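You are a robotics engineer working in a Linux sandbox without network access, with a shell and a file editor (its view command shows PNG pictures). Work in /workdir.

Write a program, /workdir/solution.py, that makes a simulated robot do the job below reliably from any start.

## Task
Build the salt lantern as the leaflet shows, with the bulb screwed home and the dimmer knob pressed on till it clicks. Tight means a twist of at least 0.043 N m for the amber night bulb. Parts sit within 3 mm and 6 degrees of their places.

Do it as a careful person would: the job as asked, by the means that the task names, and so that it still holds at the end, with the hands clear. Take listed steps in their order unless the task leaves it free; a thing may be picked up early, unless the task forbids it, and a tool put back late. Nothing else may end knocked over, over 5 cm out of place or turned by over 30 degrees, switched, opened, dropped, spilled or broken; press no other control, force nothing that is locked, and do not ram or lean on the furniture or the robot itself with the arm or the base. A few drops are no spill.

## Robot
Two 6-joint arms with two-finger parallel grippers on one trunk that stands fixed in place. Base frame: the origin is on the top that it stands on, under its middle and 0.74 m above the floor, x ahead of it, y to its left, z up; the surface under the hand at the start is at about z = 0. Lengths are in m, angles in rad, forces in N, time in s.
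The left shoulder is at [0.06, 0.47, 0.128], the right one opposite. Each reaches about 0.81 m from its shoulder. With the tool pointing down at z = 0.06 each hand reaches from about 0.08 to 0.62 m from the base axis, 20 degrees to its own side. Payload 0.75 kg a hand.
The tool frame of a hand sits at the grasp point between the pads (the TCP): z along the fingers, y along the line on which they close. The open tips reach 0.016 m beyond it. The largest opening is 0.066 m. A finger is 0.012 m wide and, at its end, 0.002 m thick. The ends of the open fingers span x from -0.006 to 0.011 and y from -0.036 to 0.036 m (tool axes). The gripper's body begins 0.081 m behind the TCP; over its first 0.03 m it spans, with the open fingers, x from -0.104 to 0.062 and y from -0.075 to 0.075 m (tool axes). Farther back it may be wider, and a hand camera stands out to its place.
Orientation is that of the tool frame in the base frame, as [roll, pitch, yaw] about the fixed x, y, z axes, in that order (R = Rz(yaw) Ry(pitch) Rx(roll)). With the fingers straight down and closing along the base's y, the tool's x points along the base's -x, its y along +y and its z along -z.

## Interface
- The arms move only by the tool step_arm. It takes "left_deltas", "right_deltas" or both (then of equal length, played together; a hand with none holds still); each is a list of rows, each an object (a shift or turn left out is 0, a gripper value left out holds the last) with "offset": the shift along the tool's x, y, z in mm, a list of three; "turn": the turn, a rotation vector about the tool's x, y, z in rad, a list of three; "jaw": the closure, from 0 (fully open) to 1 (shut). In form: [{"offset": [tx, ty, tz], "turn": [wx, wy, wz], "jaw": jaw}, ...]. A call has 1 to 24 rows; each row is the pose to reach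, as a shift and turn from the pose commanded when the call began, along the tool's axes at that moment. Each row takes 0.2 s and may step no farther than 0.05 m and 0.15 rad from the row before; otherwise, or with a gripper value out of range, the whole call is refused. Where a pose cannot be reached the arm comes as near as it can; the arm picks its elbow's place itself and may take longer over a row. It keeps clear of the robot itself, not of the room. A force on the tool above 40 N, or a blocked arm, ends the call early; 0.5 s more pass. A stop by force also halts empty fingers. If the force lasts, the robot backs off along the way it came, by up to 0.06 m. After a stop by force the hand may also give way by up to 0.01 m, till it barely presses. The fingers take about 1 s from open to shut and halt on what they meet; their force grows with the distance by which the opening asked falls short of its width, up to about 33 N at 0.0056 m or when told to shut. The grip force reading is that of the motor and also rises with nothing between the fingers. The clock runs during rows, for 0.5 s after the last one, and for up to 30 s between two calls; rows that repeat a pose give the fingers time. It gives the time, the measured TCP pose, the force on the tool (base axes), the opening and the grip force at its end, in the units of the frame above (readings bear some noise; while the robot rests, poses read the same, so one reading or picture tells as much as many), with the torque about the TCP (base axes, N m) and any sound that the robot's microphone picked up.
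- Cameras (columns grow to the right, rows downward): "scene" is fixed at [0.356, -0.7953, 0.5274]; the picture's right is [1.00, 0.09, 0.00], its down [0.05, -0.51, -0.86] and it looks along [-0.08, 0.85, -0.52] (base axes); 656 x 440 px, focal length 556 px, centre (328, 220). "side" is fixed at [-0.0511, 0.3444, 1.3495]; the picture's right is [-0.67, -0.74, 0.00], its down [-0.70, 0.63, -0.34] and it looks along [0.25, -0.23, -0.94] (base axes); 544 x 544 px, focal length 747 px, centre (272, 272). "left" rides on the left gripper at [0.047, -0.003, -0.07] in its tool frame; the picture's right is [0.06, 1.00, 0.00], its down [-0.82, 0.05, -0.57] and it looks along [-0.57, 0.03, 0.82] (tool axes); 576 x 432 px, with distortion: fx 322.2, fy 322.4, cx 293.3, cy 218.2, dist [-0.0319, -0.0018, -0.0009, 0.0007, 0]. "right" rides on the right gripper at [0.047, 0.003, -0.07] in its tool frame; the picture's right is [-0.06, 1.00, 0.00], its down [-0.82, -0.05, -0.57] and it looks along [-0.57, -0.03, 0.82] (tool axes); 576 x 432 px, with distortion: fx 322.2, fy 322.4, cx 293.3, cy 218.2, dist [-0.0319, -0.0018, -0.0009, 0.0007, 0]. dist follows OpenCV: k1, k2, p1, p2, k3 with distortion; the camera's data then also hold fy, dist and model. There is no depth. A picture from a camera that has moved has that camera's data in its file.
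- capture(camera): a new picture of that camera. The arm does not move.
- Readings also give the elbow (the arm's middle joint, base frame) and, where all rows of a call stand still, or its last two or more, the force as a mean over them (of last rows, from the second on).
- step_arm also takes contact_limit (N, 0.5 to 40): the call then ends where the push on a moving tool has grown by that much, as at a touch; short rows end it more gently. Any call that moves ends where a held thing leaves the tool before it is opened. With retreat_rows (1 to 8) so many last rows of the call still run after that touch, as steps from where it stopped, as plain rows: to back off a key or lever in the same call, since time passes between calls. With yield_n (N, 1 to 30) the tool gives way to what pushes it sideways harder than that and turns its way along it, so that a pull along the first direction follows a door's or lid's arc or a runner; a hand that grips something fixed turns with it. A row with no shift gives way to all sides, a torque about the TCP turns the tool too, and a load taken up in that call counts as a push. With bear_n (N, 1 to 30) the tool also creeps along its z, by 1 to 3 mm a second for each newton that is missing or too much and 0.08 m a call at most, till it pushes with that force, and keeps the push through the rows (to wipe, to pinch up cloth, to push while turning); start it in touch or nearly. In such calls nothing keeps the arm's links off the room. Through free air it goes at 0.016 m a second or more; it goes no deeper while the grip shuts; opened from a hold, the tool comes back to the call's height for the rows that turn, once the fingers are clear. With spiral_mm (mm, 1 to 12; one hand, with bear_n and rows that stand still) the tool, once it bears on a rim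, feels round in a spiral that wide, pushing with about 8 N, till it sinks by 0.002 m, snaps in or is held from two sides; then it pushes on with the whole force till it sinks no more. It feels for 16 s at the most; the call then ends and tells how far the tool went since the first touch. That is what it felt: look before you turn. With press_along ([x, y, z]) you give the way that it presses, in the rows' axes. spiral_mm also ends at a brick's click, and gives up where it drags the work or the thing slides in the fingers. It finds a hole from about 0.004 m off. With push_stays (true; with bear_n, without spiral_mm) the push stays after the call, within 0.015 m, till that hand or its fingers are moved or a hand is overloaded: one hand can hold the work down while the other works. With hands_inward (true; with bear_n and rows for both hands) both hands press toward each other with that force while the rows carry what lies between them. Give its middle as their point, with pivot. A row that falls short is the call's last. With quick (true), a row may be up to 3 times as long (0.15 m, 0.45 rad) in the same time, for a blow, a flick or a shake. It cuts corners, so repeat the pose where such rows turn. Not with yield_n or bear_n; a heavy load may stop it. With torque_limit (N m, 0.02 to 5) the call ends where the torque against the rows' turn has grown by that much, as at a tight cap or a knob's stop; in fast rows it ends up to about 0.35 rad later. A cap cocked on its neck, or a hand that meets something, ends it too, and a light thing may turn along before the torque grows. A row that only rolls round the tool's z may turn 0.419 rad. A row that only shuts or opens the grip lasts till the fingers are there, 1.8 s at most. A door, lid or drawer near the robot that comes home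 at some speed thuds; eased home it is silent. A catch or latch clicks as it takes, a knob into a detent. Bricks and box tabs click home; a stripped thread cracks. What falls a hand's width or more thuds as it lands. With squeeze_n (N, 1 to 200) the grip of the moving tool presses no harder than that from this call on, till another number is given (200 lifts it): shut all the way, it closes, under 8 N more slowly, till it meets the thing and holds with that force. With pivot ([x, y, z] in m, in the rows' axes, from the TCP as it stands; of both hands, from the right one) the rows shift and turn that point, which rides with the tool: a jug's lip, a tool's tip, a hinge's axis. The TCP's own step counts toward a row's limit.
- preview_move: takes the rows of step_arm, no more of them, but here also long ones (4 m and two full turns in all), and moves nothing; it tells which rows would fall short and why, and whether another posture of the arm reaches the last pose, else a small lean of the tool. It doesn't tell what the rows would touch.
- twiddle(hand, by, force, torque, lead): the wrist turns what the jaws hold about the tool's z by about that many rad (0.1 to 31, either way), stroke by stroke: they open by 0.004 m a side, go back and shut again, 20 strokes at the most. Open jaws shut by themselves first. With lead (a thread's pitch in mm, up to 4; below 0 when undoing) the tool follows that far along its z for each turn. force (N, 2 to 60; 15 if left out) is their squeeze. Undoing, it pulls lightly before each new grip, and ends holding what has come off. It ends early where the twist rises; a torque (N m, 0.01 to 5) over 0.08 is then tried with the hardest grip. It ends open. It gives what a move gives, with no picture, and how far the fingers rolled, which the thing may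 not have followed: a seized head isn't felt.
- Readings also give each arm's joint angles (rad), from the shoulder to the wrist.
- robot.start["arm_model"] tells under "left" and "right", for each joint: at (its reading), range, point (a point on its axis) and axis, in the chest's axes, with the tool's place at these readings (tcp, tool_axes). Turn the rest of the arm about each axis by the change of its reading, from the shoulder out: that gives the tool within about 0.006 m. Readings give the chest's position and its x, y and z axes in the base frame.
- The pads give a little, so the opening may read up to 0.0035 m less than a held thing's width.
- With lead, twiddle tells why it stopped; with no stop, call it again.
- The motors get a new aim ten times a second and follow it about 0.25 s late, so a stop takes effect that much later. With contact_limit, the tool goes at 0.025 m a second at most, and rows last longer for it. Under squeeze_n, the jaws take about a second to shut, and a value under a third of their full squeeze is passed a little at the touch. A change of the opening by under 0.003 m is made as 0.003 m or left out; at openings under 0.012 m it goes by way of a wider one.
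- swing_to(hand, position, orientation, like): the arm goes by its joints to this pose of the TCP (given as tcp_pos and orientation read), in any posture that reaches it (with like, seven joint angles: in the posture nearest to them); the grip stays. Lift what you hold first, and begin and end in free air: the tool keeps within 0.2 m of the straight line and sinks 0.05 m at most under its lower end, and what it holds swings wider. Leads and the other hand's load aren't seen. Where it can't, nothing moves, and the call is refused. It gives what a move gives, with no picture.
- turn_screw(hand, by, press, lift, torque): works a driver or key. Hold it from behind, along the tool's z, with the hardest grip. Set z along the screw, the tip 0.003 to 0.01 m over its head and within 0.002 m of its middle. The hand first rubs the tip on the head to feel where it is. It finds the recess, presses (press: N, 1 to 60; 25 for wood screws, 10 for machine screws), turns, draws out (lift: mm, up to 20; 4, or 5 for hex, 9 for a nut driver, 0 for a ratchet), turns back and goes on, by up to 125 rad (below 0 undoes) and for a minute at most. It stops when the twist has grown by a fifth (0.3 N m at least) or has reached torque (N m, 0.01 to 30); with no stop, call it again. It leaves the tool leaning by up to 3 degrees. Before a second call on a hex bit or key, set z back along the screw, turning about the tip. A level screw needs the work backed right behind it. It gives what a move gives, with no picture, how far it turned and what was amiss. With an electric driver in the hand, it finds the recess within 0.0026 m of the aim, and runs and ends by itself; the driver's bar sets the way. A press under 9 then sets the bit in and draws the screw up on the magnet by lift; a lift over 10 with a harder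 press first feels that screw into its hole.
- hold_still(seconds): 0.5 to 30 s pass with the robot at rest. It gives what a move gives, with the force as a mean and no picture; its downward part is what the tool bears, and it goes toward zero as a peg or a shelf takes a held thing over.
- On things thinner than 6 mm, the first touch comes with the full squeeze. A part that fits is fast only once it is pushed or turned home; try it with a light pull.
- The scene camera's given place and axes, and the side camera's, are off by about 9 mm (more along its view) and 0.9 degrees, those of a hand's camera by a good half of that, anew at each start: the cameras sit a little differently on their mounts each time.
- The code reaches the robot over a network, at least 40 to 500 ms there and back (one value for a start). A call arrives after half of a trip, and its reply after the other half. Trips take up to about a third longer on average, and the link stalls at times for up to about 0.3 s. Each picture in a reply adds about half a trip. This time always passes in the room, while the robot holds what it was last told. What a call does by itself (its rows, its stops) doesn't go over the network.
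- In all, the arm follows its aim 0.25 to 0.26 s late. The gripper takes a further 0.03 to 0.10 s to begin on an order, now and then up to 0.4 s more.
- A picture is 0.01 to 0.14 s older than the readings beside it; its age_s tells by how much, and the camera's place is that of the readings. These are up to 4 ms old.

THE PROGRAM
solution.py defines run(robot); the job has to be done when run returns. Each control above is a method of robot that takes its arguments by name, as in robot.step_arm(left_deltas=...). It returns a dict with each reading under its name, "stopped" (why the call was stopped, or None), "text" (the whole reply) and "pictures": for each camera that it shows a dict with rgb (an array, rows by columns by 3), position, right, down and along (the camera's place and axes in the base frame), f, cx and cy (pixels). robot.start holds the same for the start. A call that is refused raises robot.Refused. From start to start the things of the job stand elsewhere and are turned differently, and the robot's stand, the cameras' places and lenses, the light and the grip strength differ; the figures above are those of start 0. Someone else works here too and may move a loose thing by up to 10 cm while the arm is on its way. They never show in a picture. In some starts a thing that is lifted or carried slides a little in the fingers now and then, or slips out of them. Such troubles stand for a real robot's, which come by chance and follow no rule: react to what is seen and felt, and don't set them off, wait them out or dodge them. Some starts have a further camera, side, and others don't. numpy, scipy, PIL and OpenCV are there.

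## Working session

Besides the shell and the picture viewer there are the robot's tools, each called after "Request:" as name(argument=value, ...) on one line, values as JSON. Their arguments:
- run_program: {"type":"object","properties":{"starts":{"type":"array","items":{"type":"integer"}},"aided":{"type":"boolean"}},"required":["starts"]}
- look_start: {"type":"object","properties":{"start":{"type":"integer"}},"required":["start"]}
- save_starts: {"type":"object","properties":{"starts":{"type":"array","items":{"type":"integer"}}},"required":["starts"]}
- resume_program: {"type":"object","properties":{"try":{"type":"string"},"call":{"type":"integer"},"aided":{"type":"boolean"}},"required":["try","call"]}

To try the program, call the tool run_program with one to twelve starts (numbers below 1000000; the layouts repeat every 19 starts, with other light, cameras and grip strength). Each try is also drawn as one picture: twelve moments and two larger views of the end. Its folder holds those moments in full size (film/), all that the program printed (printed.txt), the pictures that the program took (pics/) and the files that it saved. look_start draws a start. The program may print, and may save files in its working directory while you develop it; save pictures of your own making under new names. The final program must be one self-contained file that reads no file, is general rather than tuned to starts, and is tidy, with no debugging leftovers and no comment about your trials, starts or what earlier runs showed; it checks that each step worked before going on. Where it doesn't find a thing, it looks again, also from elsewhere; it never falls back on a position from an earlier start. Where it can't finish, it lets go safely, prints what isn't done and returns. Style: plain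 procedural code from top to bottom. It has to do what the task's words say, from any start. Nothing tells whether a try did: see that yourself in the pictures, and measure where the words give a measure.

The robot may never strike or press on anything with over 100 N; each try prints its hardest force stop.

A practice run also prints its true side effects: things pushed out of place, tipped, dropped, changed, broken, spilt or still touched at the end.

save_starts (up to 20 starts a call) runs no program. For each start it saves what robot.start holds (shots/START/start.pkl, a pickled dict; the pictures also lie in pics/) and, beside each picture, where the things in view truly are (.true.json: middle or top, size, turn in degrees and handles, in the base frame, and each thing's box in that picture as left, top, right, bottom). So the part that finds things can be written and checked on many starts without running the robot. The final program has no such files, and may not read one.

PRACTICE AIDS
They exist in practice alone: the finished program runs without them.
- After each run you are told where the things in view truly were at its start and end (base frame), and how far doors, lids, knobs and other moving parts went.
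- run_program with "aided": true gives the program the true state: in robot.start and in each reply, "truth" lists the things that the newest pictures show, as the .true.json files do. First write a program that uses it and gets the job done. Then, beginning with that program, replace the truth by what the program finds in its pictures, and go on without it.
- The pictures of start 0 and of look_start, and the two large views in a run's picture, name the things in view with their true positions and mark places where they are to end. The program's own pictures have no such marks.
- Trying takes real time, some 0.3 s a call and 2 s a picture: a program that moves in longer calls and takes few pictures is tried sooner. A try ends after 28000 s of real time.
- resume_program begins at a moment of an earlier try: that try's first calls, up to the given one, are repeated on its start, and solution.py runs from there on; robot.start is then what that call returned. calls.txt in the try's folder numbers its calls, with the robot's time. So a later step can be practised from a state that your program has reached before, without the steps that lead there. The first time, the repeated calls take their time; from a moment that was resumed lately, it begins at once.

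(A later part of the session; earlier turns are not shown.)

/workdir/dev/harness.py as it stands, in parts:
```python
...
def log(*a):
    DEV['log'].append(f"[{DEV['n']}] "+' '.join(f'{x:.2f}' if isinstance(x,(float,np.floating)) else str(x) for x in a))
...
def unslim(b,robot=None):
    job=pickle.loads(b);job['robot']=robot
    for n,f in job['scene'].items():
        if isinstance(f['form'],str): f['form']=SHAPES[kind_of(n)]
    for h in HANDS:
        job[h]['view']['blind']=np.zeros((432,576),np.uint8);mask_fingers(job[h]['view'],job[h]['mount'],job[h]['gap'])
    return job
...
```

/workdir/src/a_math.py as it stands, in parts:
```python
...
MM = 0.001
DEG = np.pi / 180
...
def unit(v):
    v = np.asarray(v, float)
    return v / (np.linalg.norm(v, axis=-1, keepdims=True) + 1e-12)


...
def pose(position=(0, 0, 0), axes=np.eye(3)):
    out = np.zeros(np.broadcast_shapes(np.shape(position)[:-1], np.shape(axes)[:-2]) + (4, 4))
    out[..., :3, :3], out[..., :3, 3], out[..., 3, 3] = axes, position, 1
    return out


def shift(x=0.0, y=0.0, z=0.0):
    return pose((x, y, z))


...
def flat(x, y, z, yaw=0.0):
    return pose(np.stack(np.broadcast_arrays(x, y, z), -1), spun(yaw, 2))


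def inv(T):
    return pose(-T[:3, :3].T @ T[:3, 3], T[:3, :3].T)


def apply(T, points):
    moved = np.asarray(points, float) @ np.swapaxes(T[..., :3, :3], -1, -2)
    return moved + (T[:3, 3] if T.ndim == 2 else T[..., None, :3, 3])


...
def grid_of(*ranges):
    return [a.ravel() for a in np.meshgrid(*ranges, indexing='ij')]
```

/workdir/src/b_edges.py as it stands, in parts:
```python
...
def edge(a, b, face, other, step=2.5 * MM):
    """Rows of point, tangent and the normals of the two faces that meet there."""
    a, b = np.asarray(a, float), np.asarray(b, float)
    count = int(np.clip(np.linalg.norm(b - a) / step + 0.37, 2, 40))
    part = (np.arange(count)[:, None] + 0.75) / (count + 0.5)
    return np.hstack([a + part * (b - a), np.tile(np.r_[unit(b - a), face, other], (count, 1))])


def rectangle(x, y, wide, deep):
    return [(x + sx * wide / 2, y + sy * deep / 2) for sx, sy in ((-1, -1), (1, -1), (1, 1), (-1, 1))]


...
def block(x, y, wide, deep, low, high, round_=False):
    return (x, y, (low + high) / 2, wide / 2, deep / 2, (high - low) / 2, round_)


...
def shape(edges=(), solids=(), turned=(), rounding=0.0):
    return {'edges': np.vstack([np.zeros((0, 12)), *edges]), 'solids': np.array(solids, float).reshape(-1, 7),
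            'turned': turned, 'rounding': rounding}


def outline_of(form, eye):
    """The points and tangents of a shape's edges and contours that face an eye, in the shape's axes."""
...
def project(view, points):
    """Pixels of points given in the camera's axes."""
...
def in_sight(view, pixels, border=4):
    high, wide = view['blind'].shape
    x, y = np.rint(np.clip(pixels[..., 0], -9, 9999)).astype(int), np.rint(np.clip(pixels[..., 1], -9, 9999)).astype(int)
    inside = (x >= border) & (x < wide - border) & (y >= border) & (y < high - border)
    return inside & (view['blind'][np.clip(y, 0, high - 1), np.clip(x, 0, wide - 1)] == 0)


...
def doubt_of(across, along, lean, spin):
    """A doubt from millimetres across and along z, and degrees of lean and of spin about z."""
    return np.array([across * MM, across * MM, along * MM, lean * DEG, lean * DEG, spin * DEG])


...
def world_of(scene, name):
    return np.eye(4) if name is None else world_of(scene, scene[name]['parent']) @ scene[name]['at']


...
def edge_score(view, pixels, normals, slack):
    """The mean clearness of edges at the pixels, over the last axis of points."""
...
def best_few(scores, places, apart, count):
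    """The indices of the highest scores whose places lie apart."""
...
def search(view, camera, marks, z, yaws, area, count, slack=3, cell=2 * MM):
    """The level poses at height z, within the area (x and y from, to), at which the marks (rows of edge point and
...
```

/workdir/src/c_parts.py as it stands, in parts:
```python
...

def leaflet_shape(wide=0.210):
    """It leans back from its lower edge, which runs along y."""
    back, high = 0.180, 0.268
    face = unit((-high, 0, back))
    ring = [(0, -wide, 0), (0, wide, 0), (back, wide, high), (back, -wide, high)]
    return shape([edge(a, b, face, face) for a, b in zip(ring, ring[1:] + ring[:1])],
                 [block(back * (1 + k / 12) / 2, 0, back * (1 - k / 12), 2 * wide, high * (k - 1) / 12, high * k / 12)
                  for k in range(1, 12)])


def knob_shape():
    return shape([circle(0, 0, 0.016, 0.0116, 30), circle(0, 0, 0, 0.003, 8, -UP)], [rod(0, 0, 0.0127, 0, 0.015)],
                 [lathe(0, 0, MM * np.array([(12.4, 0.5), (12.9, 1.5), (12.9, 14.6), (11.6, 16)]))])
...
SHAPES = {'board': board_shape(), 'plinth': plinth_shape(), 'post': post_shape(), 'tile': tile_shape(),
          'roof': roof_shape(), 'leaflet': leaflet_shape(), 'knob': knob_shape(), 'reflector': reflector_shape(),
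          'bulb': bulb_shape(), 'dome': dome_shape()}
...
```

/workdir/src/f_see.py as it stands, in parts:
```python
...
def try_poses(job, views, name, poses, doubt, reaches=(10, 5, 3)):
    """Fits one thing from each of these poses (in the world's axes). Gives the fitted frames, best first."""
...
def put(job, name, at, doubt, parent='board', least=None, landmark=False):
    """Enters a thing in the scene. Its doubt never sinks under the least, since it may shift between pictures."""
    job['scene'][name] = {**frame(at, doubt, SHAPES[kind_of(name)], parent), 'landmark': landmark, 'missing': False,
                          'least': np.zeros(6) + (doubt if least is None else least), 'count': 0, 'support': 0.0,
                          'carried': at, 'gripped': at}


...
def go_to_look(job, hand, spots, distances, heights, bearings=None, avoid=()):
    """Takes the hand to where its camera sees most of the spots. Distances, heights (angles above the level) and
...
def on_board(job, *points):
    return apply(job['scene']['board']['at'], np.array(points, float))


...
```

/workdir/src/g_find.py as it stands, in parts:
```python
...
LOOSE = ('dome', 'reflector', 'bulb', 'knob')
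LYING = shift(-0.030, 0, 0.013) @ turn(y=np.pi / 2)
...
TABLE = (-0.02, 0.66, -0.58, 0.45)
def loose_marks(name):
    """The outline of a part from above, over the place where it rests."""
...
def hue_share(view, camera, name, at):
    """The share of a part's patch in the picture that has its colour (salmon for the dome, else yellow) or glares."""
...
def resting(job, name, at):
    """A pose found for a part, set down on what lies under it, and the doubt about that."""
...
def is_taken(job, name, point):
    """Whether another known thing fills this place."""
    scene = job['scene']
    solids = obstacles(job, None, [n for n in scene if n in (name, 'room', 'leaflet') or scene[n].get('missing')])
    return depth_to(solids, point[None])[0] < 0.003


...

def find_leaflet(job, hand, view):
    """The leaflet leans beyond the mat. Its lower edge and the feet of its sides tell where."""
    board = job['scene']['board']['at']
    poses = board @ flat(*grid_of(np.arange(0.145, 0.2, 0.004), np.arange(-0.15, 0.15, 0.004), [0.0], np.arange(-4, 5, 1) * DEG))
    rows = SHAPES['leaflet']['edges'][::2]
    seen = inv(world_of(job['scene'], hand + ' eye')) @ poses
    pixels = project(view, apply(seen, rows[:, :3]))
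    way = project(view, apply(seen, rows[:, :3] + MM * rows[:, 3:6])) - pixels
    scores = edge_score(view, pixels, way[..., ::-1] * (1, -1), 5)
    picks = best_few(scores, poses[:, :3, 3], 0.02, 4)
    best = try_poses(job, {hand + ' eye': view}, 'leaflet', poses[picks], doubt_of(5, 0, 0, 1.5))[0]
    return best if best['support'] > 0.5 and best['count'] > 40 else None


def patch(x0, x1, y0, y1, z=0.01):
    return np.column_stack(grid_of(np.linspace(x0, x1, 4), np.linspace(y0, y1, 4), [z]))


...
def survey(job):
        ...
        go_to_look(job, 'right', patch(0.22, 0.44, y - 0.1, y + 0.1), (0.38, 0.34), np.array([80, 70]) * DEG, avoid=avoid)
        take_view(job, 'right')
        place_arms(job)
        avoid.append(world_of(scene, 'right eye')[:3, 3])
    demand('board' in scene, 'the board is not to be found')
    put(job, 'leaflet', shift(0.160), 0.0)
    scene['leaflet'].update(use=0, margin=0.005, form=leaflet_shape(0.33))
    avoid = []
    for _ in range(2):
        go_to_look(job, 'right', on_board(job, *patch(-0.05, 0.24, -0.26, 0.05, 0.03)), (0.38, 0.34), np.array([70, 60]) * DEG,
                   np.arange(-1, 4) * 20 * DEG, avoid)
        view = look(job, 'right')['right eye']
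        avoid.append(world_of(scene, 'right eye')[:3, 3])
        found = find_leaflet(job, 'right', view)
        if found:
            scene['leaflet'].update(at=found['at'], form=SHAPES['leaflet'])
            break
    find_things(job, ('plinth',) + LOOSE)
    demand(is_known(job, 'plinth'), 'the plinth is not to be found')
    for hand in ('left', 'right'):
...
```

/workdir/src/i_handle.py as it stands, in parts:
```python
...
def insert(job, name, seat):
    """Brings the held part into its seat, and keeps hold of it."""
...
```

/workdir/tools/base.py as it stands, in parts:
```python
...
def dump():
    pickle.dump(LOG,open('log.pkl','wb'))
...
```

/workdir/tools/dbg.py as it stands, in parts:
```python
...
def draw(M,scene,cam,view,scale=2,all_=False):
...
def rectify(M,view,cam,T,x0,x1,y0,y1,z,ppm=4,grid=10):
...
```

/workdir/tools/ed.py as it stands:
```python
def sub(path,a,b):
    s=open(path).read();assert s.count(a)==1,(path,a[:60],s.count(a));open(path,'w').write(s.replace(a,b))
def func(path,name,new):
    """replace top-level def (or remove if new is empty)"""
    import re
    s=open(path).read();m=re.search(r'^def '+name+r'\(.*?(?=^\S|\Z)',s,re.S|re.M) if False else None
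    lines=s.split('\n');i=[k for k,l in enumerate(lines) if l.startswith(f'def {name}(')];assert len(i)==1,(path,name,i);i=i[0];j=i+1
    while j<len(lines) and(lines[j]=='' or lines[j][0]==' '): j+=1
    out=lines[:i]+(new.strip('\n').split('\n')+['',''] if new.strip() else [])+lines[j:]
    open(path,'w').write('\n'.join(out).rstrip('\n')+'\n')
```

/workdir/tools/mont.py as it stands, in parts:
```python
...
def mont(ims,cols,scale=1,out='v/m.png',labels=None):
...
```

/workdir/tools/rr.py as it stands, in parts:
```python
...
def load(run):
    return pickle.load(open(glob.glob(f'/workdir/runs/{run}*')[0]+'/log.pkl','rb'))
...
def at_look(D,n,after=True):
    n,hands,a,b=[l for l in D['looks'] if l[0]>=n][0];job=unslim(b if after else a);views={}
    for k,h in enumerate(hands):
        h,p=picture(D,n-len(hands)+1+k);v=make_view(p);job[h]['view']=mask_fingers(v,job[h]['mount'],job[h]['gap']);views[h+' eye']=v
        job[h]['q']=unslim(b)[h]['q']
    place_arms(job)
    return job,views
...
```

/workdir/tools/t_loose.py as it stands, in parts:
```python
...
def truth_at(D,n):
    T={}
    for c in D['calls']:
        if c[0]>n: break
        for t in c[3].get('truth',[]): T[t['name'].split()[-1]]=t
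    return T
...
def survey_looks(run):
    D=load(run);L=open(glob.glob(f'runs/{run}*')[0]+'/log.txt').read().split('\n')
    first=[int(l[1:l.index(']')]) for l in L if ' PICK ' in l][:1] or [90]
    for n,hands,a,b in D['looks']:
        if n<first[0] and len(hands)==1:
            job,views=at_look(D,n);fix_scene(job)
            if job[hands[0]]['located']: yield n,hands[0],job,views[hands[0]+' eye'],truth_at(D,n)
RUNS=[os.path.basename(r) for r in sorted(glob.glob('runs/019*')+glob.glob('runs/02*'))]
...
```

View /workdir/v/a.png

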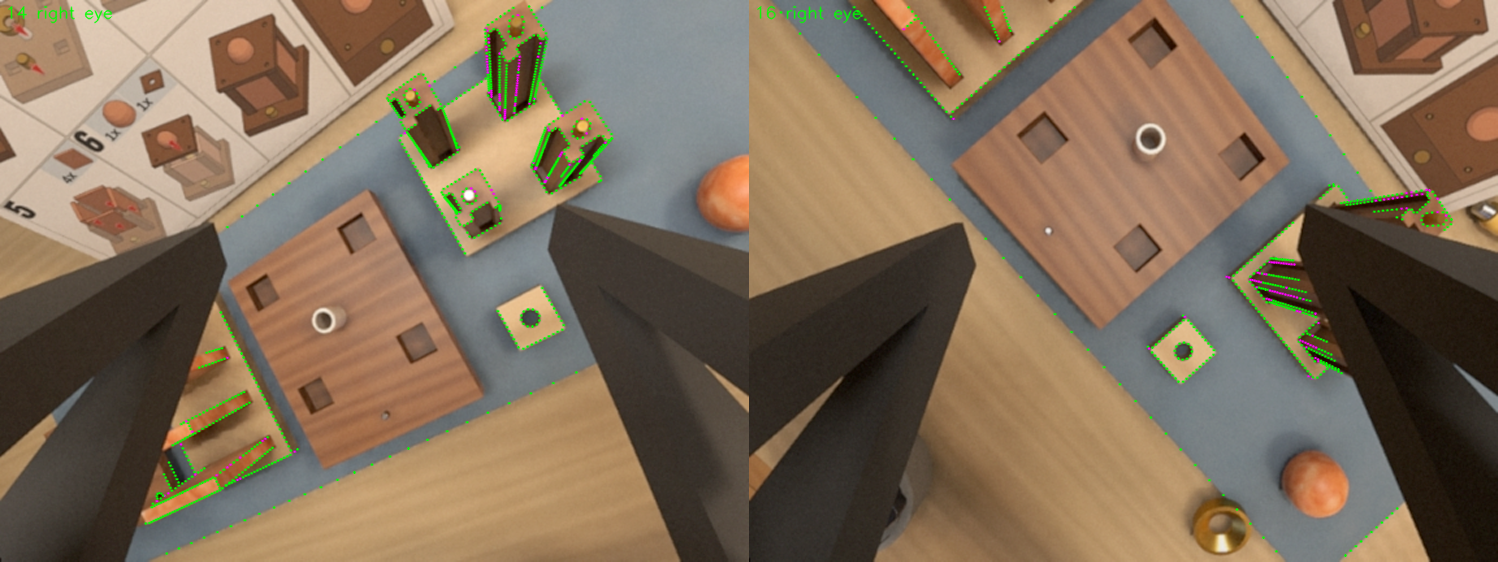

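```bash
cd /workdir && cat > tools/t_leaf.py <<'E'
import sys;sys.path.insert(0,'/workdir/tools')
from t_loose import *
ims=[]
for run in RUNS:
    D=load(run);n,hands,a,b=D['looks'][3];job=unslim(b);sc=job['scene'];T=truth_at(D,60)
    t=T['leaflet'];bd=T['board'];B=flat(*bd['centre'][:2],0,bd['yaw']*DEG+np.pi/2)
    true=inv(B)@flat(*t['centre'][:2],0,t['yaw']*DEG+np.pi/2)@shift(-.0965)
    print(run,(true[:2,3]*1e3).round(),(sc['leaflet']['at'][:2,3]*1e3-true[:2,3]*1e3).round(),sc['leaflet']['form'] is SHAPES['leaflet'],end=' | ')
    job,views=at_look(D,0);ims.append(cv2.resize(views['right eye']['rgb'][:,:,::-1],None,fx=.45,fy=.45))
mont(ims,7,1,'v/a.png')
E
python3 tools/t_leaf.py
```

```text
019_start0 [168.  57.] [ 3. 17.] True | 019_start3 [156.   4.] [3. 9.] True | 019_start5 [171.  29.] [ 4. -1.] True | 020_start6 [169.  17.] [ 3. -3.] True | 020_start7 [161.  82.] [-1.  1.] True | 020_start8 [168. -41.] [ 4. -3.] True | 020_start9 [159. -31.] [ 3. -4.] True | 021_start10 [163. -11.] [ 0. -3.] True | 021_start11 [162. -22.] [  5. 113.] True | 021_start12 [164.  -6.] [ 4. -0.] True | 021_start13 [157.  -8.] [2. 0.] True | 021_start14 [174. -19.] [5. 3.] True | 022_start29 [163. -10.] [4. 3.] True | 022_start30 [162. -22.] [3. 9.] True | 022_start31 [164.  -6.] [   7. -104.] True | 022_start32 [157.  -7.] [ 4. -7.] True | 022_start33 [174. -19.] [ 4. -2.] True | 022_start34 [165.  -1.] [-22.   5.] True | 022_start35 [162. -76.] [3. 6.] True | 022_start36 [165. -27.] [ 3. 10.] True | 022_start37 [162. -13.] [-20.   0.] True | 022_start38 [168.  57.] [0. 1.] True | 022_start39 [166. -22.] [ 2. -2.] True | 022_start40 [182.  23.] [ 3. -1.] True | 
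```

View /workdir/v/a.png

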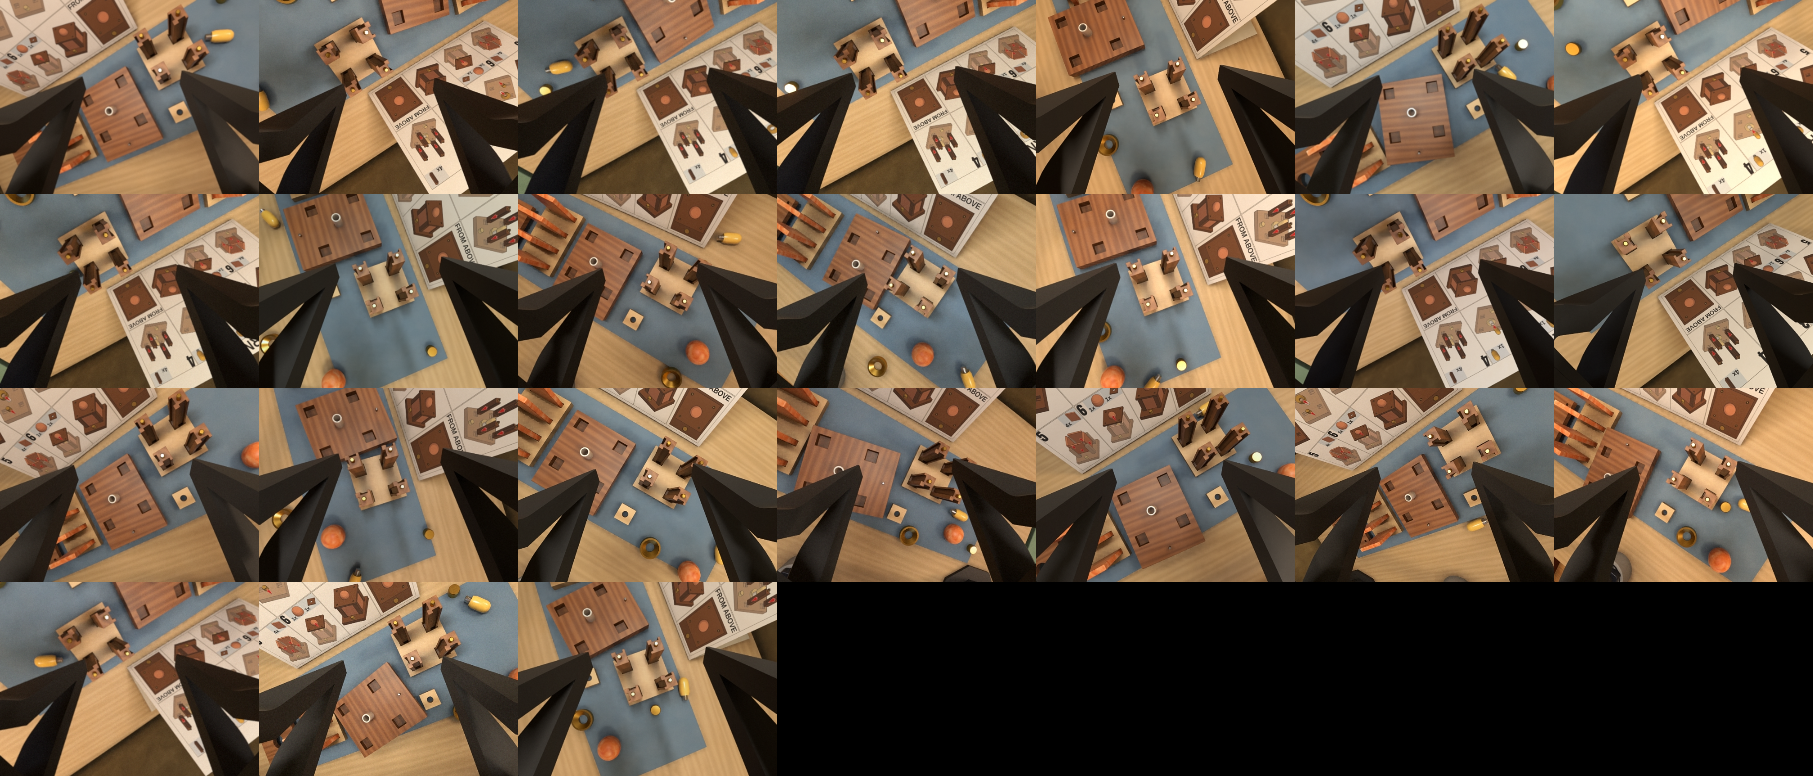

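```bash
cd /workdir && cat > tools/t_leaf2.py <<'E'
import sys;sys.path.insert(0,'/workdir/tools')
from t_loose import *
ims=[]
for run in ('020_start6','022_start29','021_start10'):
    D=load(run);job=unslim(D['looks'][3][3]);L=job['scene']['leaflet']['at']
    job,views=at_look(D,0);sc=job['scene']
    up=unit((.18,0,.268));T=sc['board']['at']@L@pose(axes=np.column_stack([(0,-1,0),up,np.cross((0,-1,0),up)]))
    ims.append(dbg.rectify(M,views['right eye'],world_of(sc,'right eye'),T,60,230,-15,135,0,3.4,10))
mont(ims,3,1,'v/a.png')
E
python3 tools/t_leaf2.py
```

```text
(no output)
```

View /workdir/v/a.png

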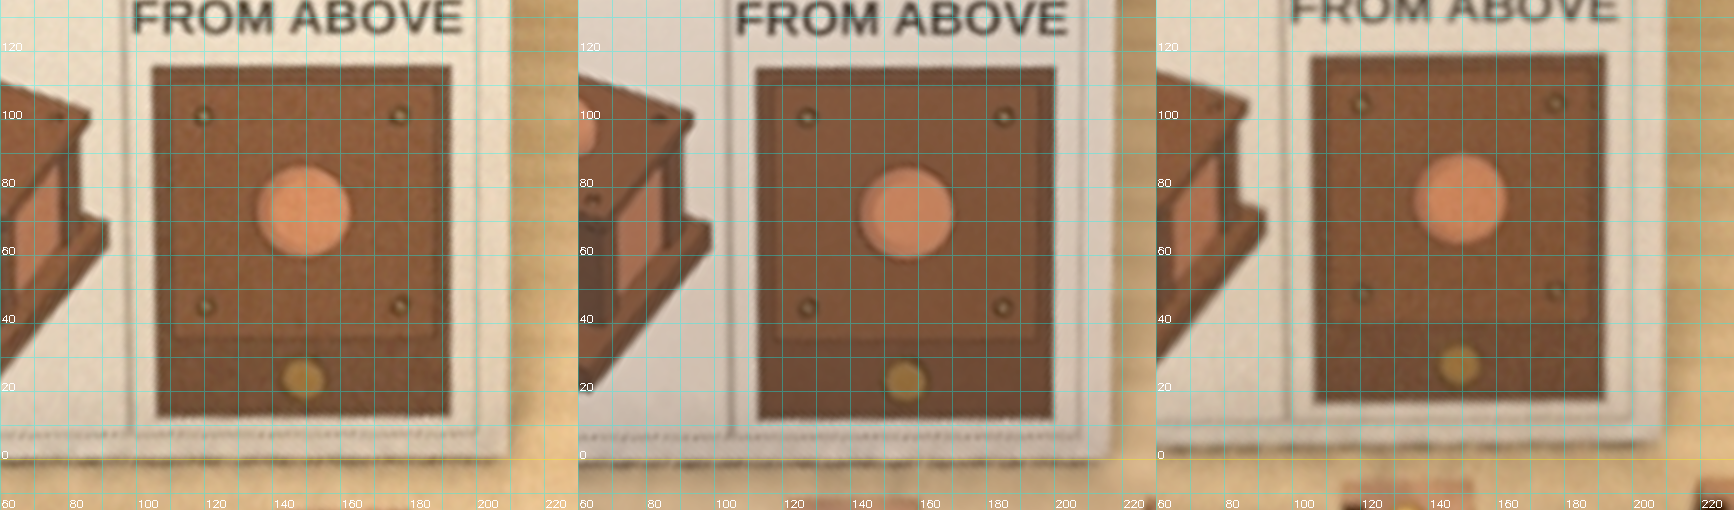

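```bash
cd /workdir && python3 - <<'E'
import sys;sys.path.insert(0,'tools')
from ed import *
func('src/c_parts.py','leaflet_shape','''
def leaflet_shape(wide=0.210):
    """It leans back from its lower edge, which runs along y. Its last picture is a dark oblong."""
    back, high = 0.180, 0.268
    slope, face = unit((back, 0, high)), unit((-high, 0, back))
    edges = []
    for outline in (rectangle(0, 0.1614, 2 * wide, 0.3228), rectangle(-0.1485, 0.0643, 0.086, 0.1025)):
        ring = [(0, y, 0) + up * slope for y, up in outline]
        edges += [edge(a, b, face, face) for a, b in zip(ring, ring[1:] + ring[:1])]
    steps = np.arange(1, 12) / 12
    return shape(edges, [block(back * (1 + s) / 2, 0, back * (1 - s), 2 * wide, high * (s - 1 / 12), high * s) for s in steps])
''')
func('src/g_find.py','find_leaflet','''
def find_leaflet(job, hand, view):
    """The leaflet leans beyond the mat. Its edges and its last picture tell where."""
    board = job['scene']['board']['at']
    poses = board @ flat(*grid_of(np.arange(0.145, 0.2, 0.004), np.arange(-0.15, 0.15, 0.004), [0.0], np.arange(-4, 5) * DEG))
    rows = SHAPES['leaflet']['edges'][::2]
    seen = inv(world_of(job['scene'], hand + ' eye')) @ poses
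    pixels = project(view, apply(seen, rows[:, :3]))
    way = project(view, apply(seen, rows[:, :3] + MM * rows[:, 3:6])) - pixels
    scores = edge_score(view, pixels, way[..., ::-1] * (1, -1), 5)
    picks = best_few(scores, poses[:, :3, 3], 0.012, 6)
    best = try_poses(job, {hand + ' eye': view}, 'leaflet', poses[picks], doubt_of(5, 3, 1, 1.5))[0]
    return best if best['support'] > 0.7 and best['count'] > 110 else None
''')
E
cat > tools/t_leaf.py <<'E'
import sys;sys.path.insert(0,'/workdir/tools')
from t_loose import *
for run in RUNS:
    out=run[4:]+':'
    for k,(n,hand,job,view,T) in enumerate(survey_looks(run)):
        if k>4: break
        sc=job['scene'];t=T['leaflet'];bd=T['board'];B=flat(*bd['centre'][:2],0,bd['yaw']*DEG+np.pi/2)
        true=inv(B)@flat(*t['centre'][:2],0,t['yaw']*DEG+np.pi/2)@shift(-.0965)
        f=find_leaflet(job,hand,view)
        out+=f" {(f['at'][:3,3]*1e3-true[:3,3]*1e3).round().astype(int).tolist()}{f['support']:.2f}/{f['count']}".replace(', ',',') if f else ' -'
    print(out)
E
python3 tools/t_leaf.py
```

```text
start0: [-2,-1,3]1.00/167 - - [1,3,5]0.97/145 [-7,5,7]0.98/132
start3: [1,-1,2]1.00/236 - - [0,-4,7]1.00/214 -
start5: [2,-2,2]0.98/236 [-2,-3,5]0.99/198 - [2,-6,4]1.00/149 [0,-3,7]0.99/143
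start6: [2,-3,2]1.00/233 [3,-6,0]0.99/114 - [3,-8,2]1.00/130 [5,-5,3]0.95/182
start7: [-1,-1,0]1.00/168 - - - [3,-6,4]0.96/224
start8: [4,3,4]0.94/114 - - [3,-6,4]0.98/208 [7,-6,3]0.87/218
start9: [2,-3,2]0.99/237 [2,-6,2]0.99/159 - [1,-1,4]0.95/114 [3,-8,4]0.91/180
start10: [3,-4,3]1.00/233 [2,-5,3]0.99/171 - [2,1,4]0.96/135 -
start11: [2,-2,0]1.00/144 - - [2,1,4]0.95/124 [4,-7,3]0.99/165
start12: [2,-1,2]1.00/168 - - - [1,3,5]0.95/111
start13: [1,-1,1]1.00/186 - - - -
start14: [3,-1,1]1.00/156 [-1,-2,7]1.00/194 - - -
start29: [2,-5,3]0.98/236 [2,-6,3]0.96/162 - [1,-12,3]0.98/117 [3,105,6]0.78/164
start30: [2,-2,2]1.00/236 [1,-4,3]0.96/154 - - [-17,102,2]0.72/150
start31: [0,-2,0]0.99/117 - - - [6,-2,2]0.99/136
start32: [2,-2,1]1.00/158 [-1,-3,7]0.99/165 - - [5,-1,1]0.95/120
start33: [2,-1,3]0.99/182 - - [-3,108,9]0.75/161 -
start34: [1,-4,4]1.00/181 [1,-4,4]0.99/161 - [6,-7,4]0.98/237 [3,-8,4]0.92/239
start35: [-5,209,1]0.73/172 - - [0,0,-2]0.98/152 [-6,208,4]0.71/200
start36: [0,0,6]0.99/124 - - [0,-1,2]1.00/189 [2,-6,4]1.00/207
start37: [1,-2,2]0.99/174 - - [3,-9,2]0.99/192 [2,-2,2]0.90/166
start38: [-1,0,1]0.99/212 - - [2,-5,4]0.98/179 [-22,8,1]0.93/117
start39: [1,-3,3]0.98/135 - - - [1,1,5]0.95/125
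start40: [-1,-3,2]1.00/188 - - - -
```

```bash
cd /workdir && python3 - <<'E'
import sys;sys.path.insert(0,'tools')
from ed import *
sub('src/g_find.py',"return best if best['support'] > 0.7 and best['count'] > 110 else None","return best if best['support'] > 0.86 and best['count'] > 110 else None")
sub('src/g_find.py',"""    for _ in range(2):
        go_to_look(job, 'right', on_board(job, *patch(-0.05, 0.24, -0.26, 0.05, 0.03)), (0.38, 0.34), np.array([70, 60]) * DEG,
                   np.arange(-1, 4) * 20 * DEG, avoid)
""","""    spots = on_board(job, *patch(-0.03, 0.12, -0.24, 0.0), *patch(0.15, 0.22, -0.28, -0.03, 0.1))
    for _ in range(4):
        go_to_look(job, 'right', spots, (0.38, 0.34), np.array([70, 60, 50]) * DEG, np.arange(-1, 4) * 20 * DEG, avoid)
""")
E
cat > tools/t_cand.py <<'E'
import sys;sys.path.insert(0,'/workdir/tools')
from t_loose import *
cv2.setNumThreads(1)
out=[]
for run in RUNS[int(sys.argv[1])::2]:
    for k,(n,hand,job,view,T) in enumerate(survey_looks(run)):
        sc=job['scene'];t=T['leaflet'];bd=T['board'];B=flat(*bd['centre'][:2],0,bd['yaw']*DEG+np.pi/2)
        sc['leaflet'].update(at=inv(B)@flat(*t['centre'][:2],0,t['yaw']*DEG+np.pi/2)@shift(-.094),form=SHAPES['leaflet'])
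        for name in LOOSE: sc.pop(name,None)
        eye=hand+' eye';cam=world_of(sc,eye);board=sc['board']['at']
        truths={name:apply(board@inv(B),np.array(T[name]['centre'])) for name in LOOSE if name in T}
        for name in LOOSE:
            yaws=np.arange(0,360,7.5)*DEG if name=='bulb' else [0.]
            px=project(view,apply(inv(cam),truths[name]));seen=bool(in_sight(view,px,25))
            out.append(dict(run=run,n=n,name=name,chance=seen))
            for rank,place in enumerate(search(view,cam,loose_marks(name),0.004,yaws,TABLE,10,cell=1.5*MM)):
                at,doubt=resting(job,name,place@LYING if name=='bulb' else place)
                middle=apply(at,(0,0,.036 if name=='bulb' else .009))
                if hue_share(view,cam,name,at)>.3 and not is_taken(job,name,middle):
                    f=try_poses(job,{eye:view},name,[at],doubt,(6,4,3))[0]
                    if f['support']<.5: continue
                    W=board@f['at'];c=apply(W,(0,0,.03 if name=='bulb' else .009))
                    near=min(truths,key=lambda o:np.linalg.norm((truths[o]-c)[:2]));d=np.linalg.norm((truths[near]-c)[:2])
                    out.append(dict(run=run,n=n,name=name,rank=rank,support=f['support'],count=f['count'],hue=hue_share(view,cam,name,W),near=near,d=d,at=f['at'],
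                                    full=len(outline_of(SHAPES[name],apply(inv(W),cam[:3,3]))[0]),far=np.linalg.norm(cam[:3,3]-c)))
pickle.dump(out,open(f'/tmp/cand{sys.argv[1]}.pkl','wb'))
E
export OMP_NUM_THREADS=1; (python3 tools/t_cand.py 0 & python3 tools/t_cand.py 1 & wait); ls -la /tmp/cand*
```

```text
-rw-r--r-- 1 agent agent 123349 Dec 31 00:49 /tmp/cand0.pkl
-rw-r--r-- 1 agent agent 125697 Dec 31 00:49 /tmp/cand1.pkl
```

```bash
cd /workdir && cat > tools/t_cand2.py <<'E'
import pickle,numpy as np,collections
C=pickle.load(open('/tmp/cand0.pkl','rb'))+pickle.load(open('/tmp/cand1.pkl','rb'))
for name in('dome','reflector','bulb','knob'):
    ch=sum(c['chance'] for c in C if c['name']==name and 'chance' in c)
    cs=[c for c in C if c['name']==name and 'support' in c]
    best={}
    for c in cs:
        if c['near']==name and c['d']<.008:
            k=(c['run'],c['n']);best[k]=max(best.get(k,c),c,key=lambda c:c['support'])
    T=list(best.values());q=lambda v:np.percentile(v,[2,10,25,50]).round(2).tolist()
    print(name,'chances',ch,'true',len(T),'support',q([c['support'] for c in T]),'hue',q([c['hue'] for c in T]),'share',q([c['count']/c['full'] for c in T]),'count',q([c['count'] for c in T]))
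    F=[c for c in cs if not(c['near']==name and c['d']<.02) and c['support']>.68 and c['hue']>.5 and c['count']>25]
    F.sort(key=lambda c:-c['support'])
    print('  false',len(F),[f"{c['run'][9:]}@{c['n']} {c['near'][:4] if c['d']<.04 else '-'} {c['support']:.2f}/{c['count']}/{c['full']} h{c['hue']:.2f}" for c in F[:14]])
E
python3 tools/t_cand2.py
```

```text
dome chances 70 true 94 support [0.82, 0.86, 0.93, 1.0] hue [0.91, 0.99, 1.0, 1.0] share [0.3, 0.38, 0.55, 0.66] count [37.74, 47.6, 67.25, 83.0]
  false 9 ['38@15 - 0.89/47/126 h0.89', '40@16 bulb 0.85/47/126 h0.87', '32@31 - 0.85/33/116 h0.93', '0@26 - 0.81/26/115 h0.89', '6@24 - 0.79/28/115 h0.88', '31@64 knob 0.76/38/127 h0.86', '12@28 - 0.75/28/115 h0.94', '31@64 knob 0.74/35/127 h0.85', '13@28 - 0.70/33/115 h0.80']
reflector chances 77 true 103 support [0.72, 0.78, 0.83, 0.89] hue [0.48, 0.66, 0.76, 0.8] share [0.22, 0.37, 0.63, 0.93] count [26.16, 45.2, 77.5, 110.0]
  false 0 []
bulb chances 77 true 52 support [0.73, 0.78, 0.85, 0.9] hue [0.75, 0.89, 0.93, 0.97] share [0.43, 0.57, 0.72, 0.84] count [41.0, 55.1, 68.0, 79.0]
  false 17 ['38@22 refl 0.92/66/87 h0.90', '0@24 refl 0.91/65/87 h0.87', '0@18 knob 0.88/33/85 h0.80', '31@59 refl 0.88/72/87 h0.91', '0@24 refl 0.86/50/92 h0.87', '14@17 knob 0.80/41/85 h0.85', '38@22 refl 0.80/46/92 h0.90', '0@26 refl 0.79/52/92 h0.92', '3@24 knob 0.78/41/80 h0.60', '3@24 knob 0.76/45/76 h0.61', '29@22 refl 0.75/81/95 h0.61', '3@24 knob 0.73/45/78 h0.58', '12@28 refl 0.72/80/96 h0.93', '3@24 knob 0.72/43/81 h0.57']
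knob chances 102 true 82 support [0.76, 0.83, 0.9, 0.93] hue [0.48, 0.7, 0.83, 0.9] share [0.44, 0.51, 0.67, 0.84] count [32.0, 38.1, 49.25, 62.0]
  false 12 ['37@14 bulb 0.85/33/73 h1.00', '30@21 bulb 0.82/34/74 h0.94', '40@20 bulb 0.75/61/74 h0.96', '30@24 refl 0.75/60/73 h0.78', '38@15 bulb 0.73/60/74 h0.75', '30@15 bulb 0.72/47/74 h0.81', '0@26 refl 0.72/61/73 h0.83', '38@22 bulb 0.72/50/72 h0.89', '9@15 bulb 0.69/59/74 h1.00', '31@42 refl 0.69/65/74 h0.53', '0@26 refl 0.68/60/72 h0.94', '38@24 refl 0.68/60/72 h0.93']
```

```bash
cd /workdir && cat > tools/t_cand3.py <<'E'
import sys;sys.path.insert(0,'/workdir/tools')
from t_loose import *
C=pickle.load(open('/tmp/cand0.pkl','rb'))+pickle.load(open('/tmp/cand1.pkl','rb'))
ims=[];lab=[]
def crop(run,n,name,at,centre=None):
    job,views=at_look(load(run),n);(e,v),=views.items();sc=job['scene']
    for o in LOOSE: sc.pop(o,None)
    for f in sc.values(): f['use']=0
    if at is not None: put(job,name,at,0);centre=apply(world_of(sc,name),(0,0,.03 if name=='bulb' else .01))
    x,y=(project(v,apply(inv(world_of(sc,e)),centre))*2.2).astype(int)
    a=np.pad(dbg.draw(M,sc,e,v,2.2),((110,110),(110,110),(0,0)));x=np.clip(x,0,a.shape[1]-220);y=np.clip(y,0,a.shape[0]-220);return a[y:y+220,x:x+220]
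for name,k in(('dome',4),('bulb',8),('knob',4)):
    F=[c for c in C if c['name']==name and 'support' in c and not(c['near']==name and c['d']<.02) and c['hue']>.5 and c['count']>25];F.sort(key=lambda c:-c['support'])
    for c in F[:k]: ims.append(crop(c['run'],c['n'],name,c['at']));lab.append(f"{name} {c['run'][9:]}@{c['n']} {c['support']:.2f}")
miss=[c for c in C if c['name']=='bulb' and c.get('chance') and not any(o['name']=='bulb' and o['run']==c['run'] and o['n']==c['n'] and o.get('near')=='bulb' and o['d']<.008 for o in C)]
for c in miss[::2][:16]:
    D=load(c['run']);T=truth_at(D,c['n']);job,_=at_look(D,c['n']);bd=T['board'];B=flat(*bd['centre'][:2],0,bd['yaw']*DEG+np.pi/2)
    ims.append(crop(c['run'],c['n'],'bulb',None,apply(job['scene']['board']['at']@inv(B),np.array(T['bulb']['centre']))));lab.append(f"miss {c['run'][9:]}@{c['n']}")
mont(ims,8,1,'v/a.png',lab)
E
python3 tools/t_cand3.py
```

```text
(no output)
```

View /workdir/v/a.png

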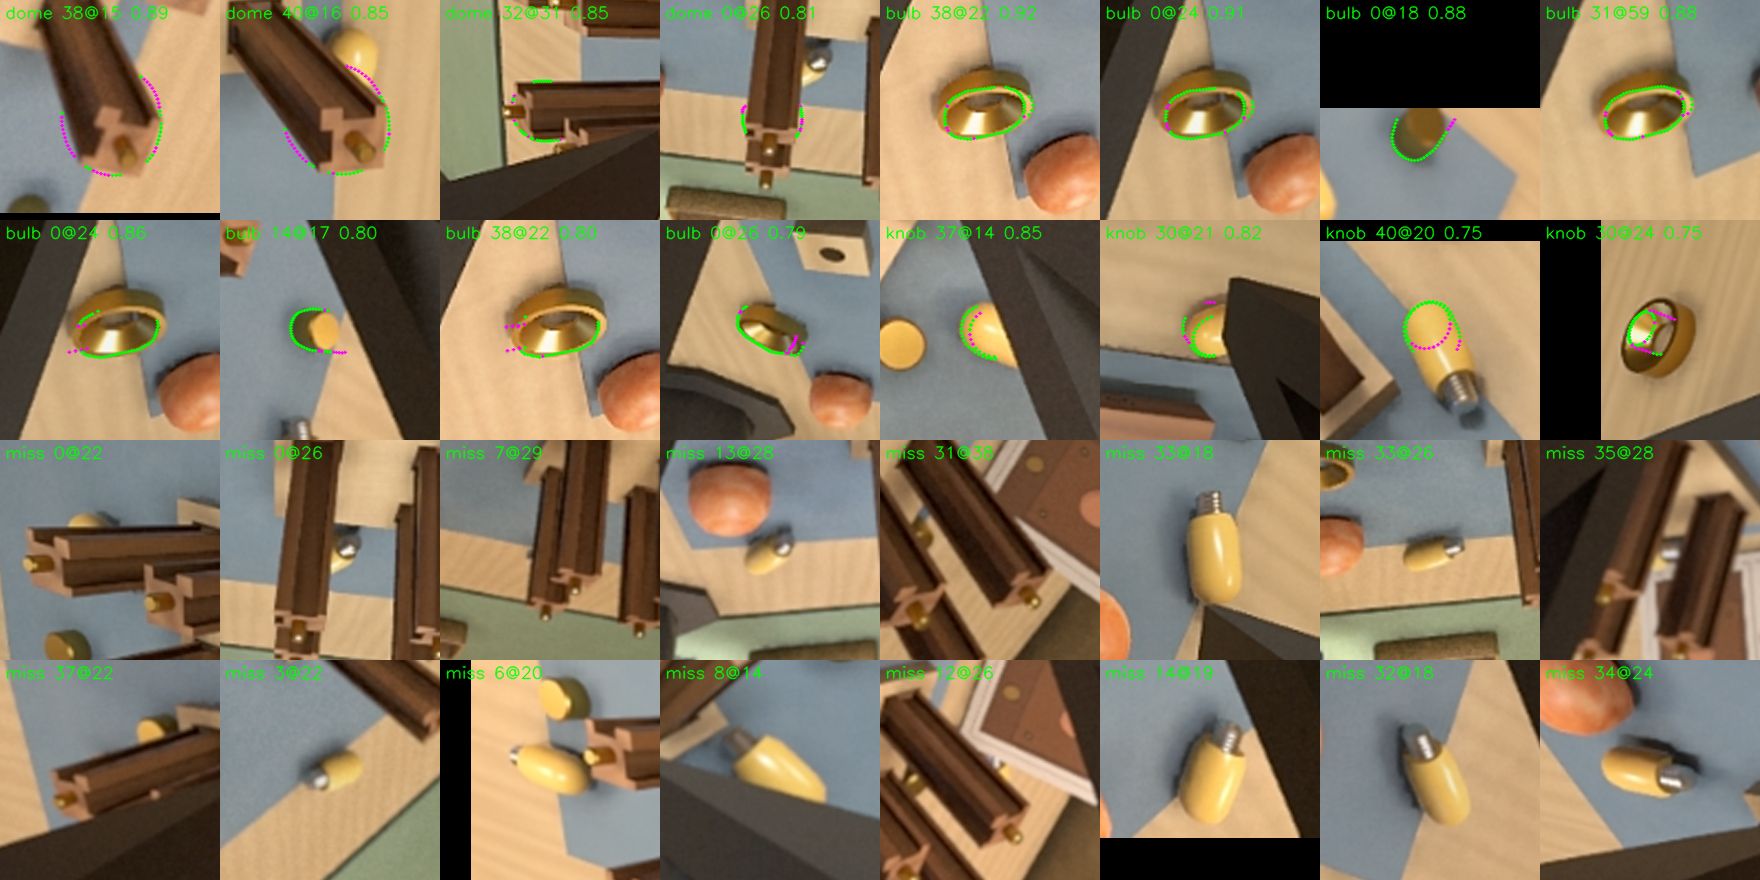

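```bash
cd /workdir && python3 - <<'E'
import glob,re,collections,numpy as np
S=collections.defaultdict(list);H=collections.defaultdict(list)
for d in sorted(glob.glob('runs/02*')):
    last=None;cur=None
    for l in open(d+'/log.txt'):
        w=l.split()
        if len(w)<3: continue
        if w[1]=='PICK': cur=w[2]
        if w[1]=='eye' and w[2]==cur: last=w[-1]
        if w[1]=='got': S[cur].append((float(last.split('/')[0]),last,d[-2:],w[0]))
        if w[1]=='look' and w[2]=='off': H[cur].append((float(w[-1].split('/')[0]),w[-1],d[-2:],w[0]))
for k,v in S.items(): print(k,len(v),[f'{x[1]} {x[2]}{x[3]}' for x in sorted(v)[:7]])
for k,v in H.items():
    v=[x for x in v if int(x[1].split('/')[1])>=12];print('held',k,len(v),np.percentile([x[0] for x in v],[1,5,10,25,50]).round(2).tolist())
E
```

```text
knob 22 ['0.64/73 30[136]', '0.77/64 12[44]', '0.85/62 13[44]', '0.85/65 29[42]', '0.85/65 31[80]', '0.86/63 32[48]', '0.86/66 10[41]']
reflector 21 ['0.93/123 13[64]', '0.93/125 38[168]', '0.94/125 40[94]', '0.94/125 t9[83]', '0.95/126 31[123]', '0.95/126 35[92]', '0.96/125 34[83]']
bulb 38 ['0.73/84 29[121]', '0.80/46 29[135]', '0.80/70 35[140]', '0.85/59 t8[132]', '0.85/62 39[154]', '0.85/82 t6[115]', '0.87/45 35[157]']
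post 57 ['0.80/61 32[189]', '0.84/116 29[344]', '0.87/109 t8[227]', '0.87/122 40[228]', '0.89/107 29[308]', '0.89/111 32[285]', '0.89/117 t8[288]']
tile 61 ['0.86/80 12[141]', '0.88/88 t6[302]', '0.88/90 11[169]', '0.89/45 t8[439]', '0.89/62 39[435]', '0.89/64 29[477]', '0.89/84 35[381]']
roof 18 ['0.96/85 14[204]', '0.96/85 35[497]', '0.98/83 37[461]', '0.98/85 40[454]', '0.99/81 t7[437]', '0.99/83 32[449]', '0.99/83 39[512]']
dome 17 ['0.80/85 t7[468]', '0.90/84 12[106]', '0.98/85 37[492]', '1.00/79 33[465]', '1.00/80 10[98]', '1.00/80 13[108]', '1.00/80 14[106]']
held knob 78 [0.43, 0.57, 0.72, 0.84, 0.89]
held reflector 62 [0.57, 0.83, 0.85, 0.88, 0.91]
held bulb 82 [0.64, 0.73, 0.78, 0.84, 0.88]
held post 195 [0.78, 0.81, 0.82, 0.85, 0.88]
held tile 224 [0.72, 0.79, 0.82, 0.86, 0.9]
held roof 49 [0.92, 0.93, 0.94, 0.95, 0.97]
held dome 53 [0.76, 0.82, 0.84, 0.86, 0.92]
```

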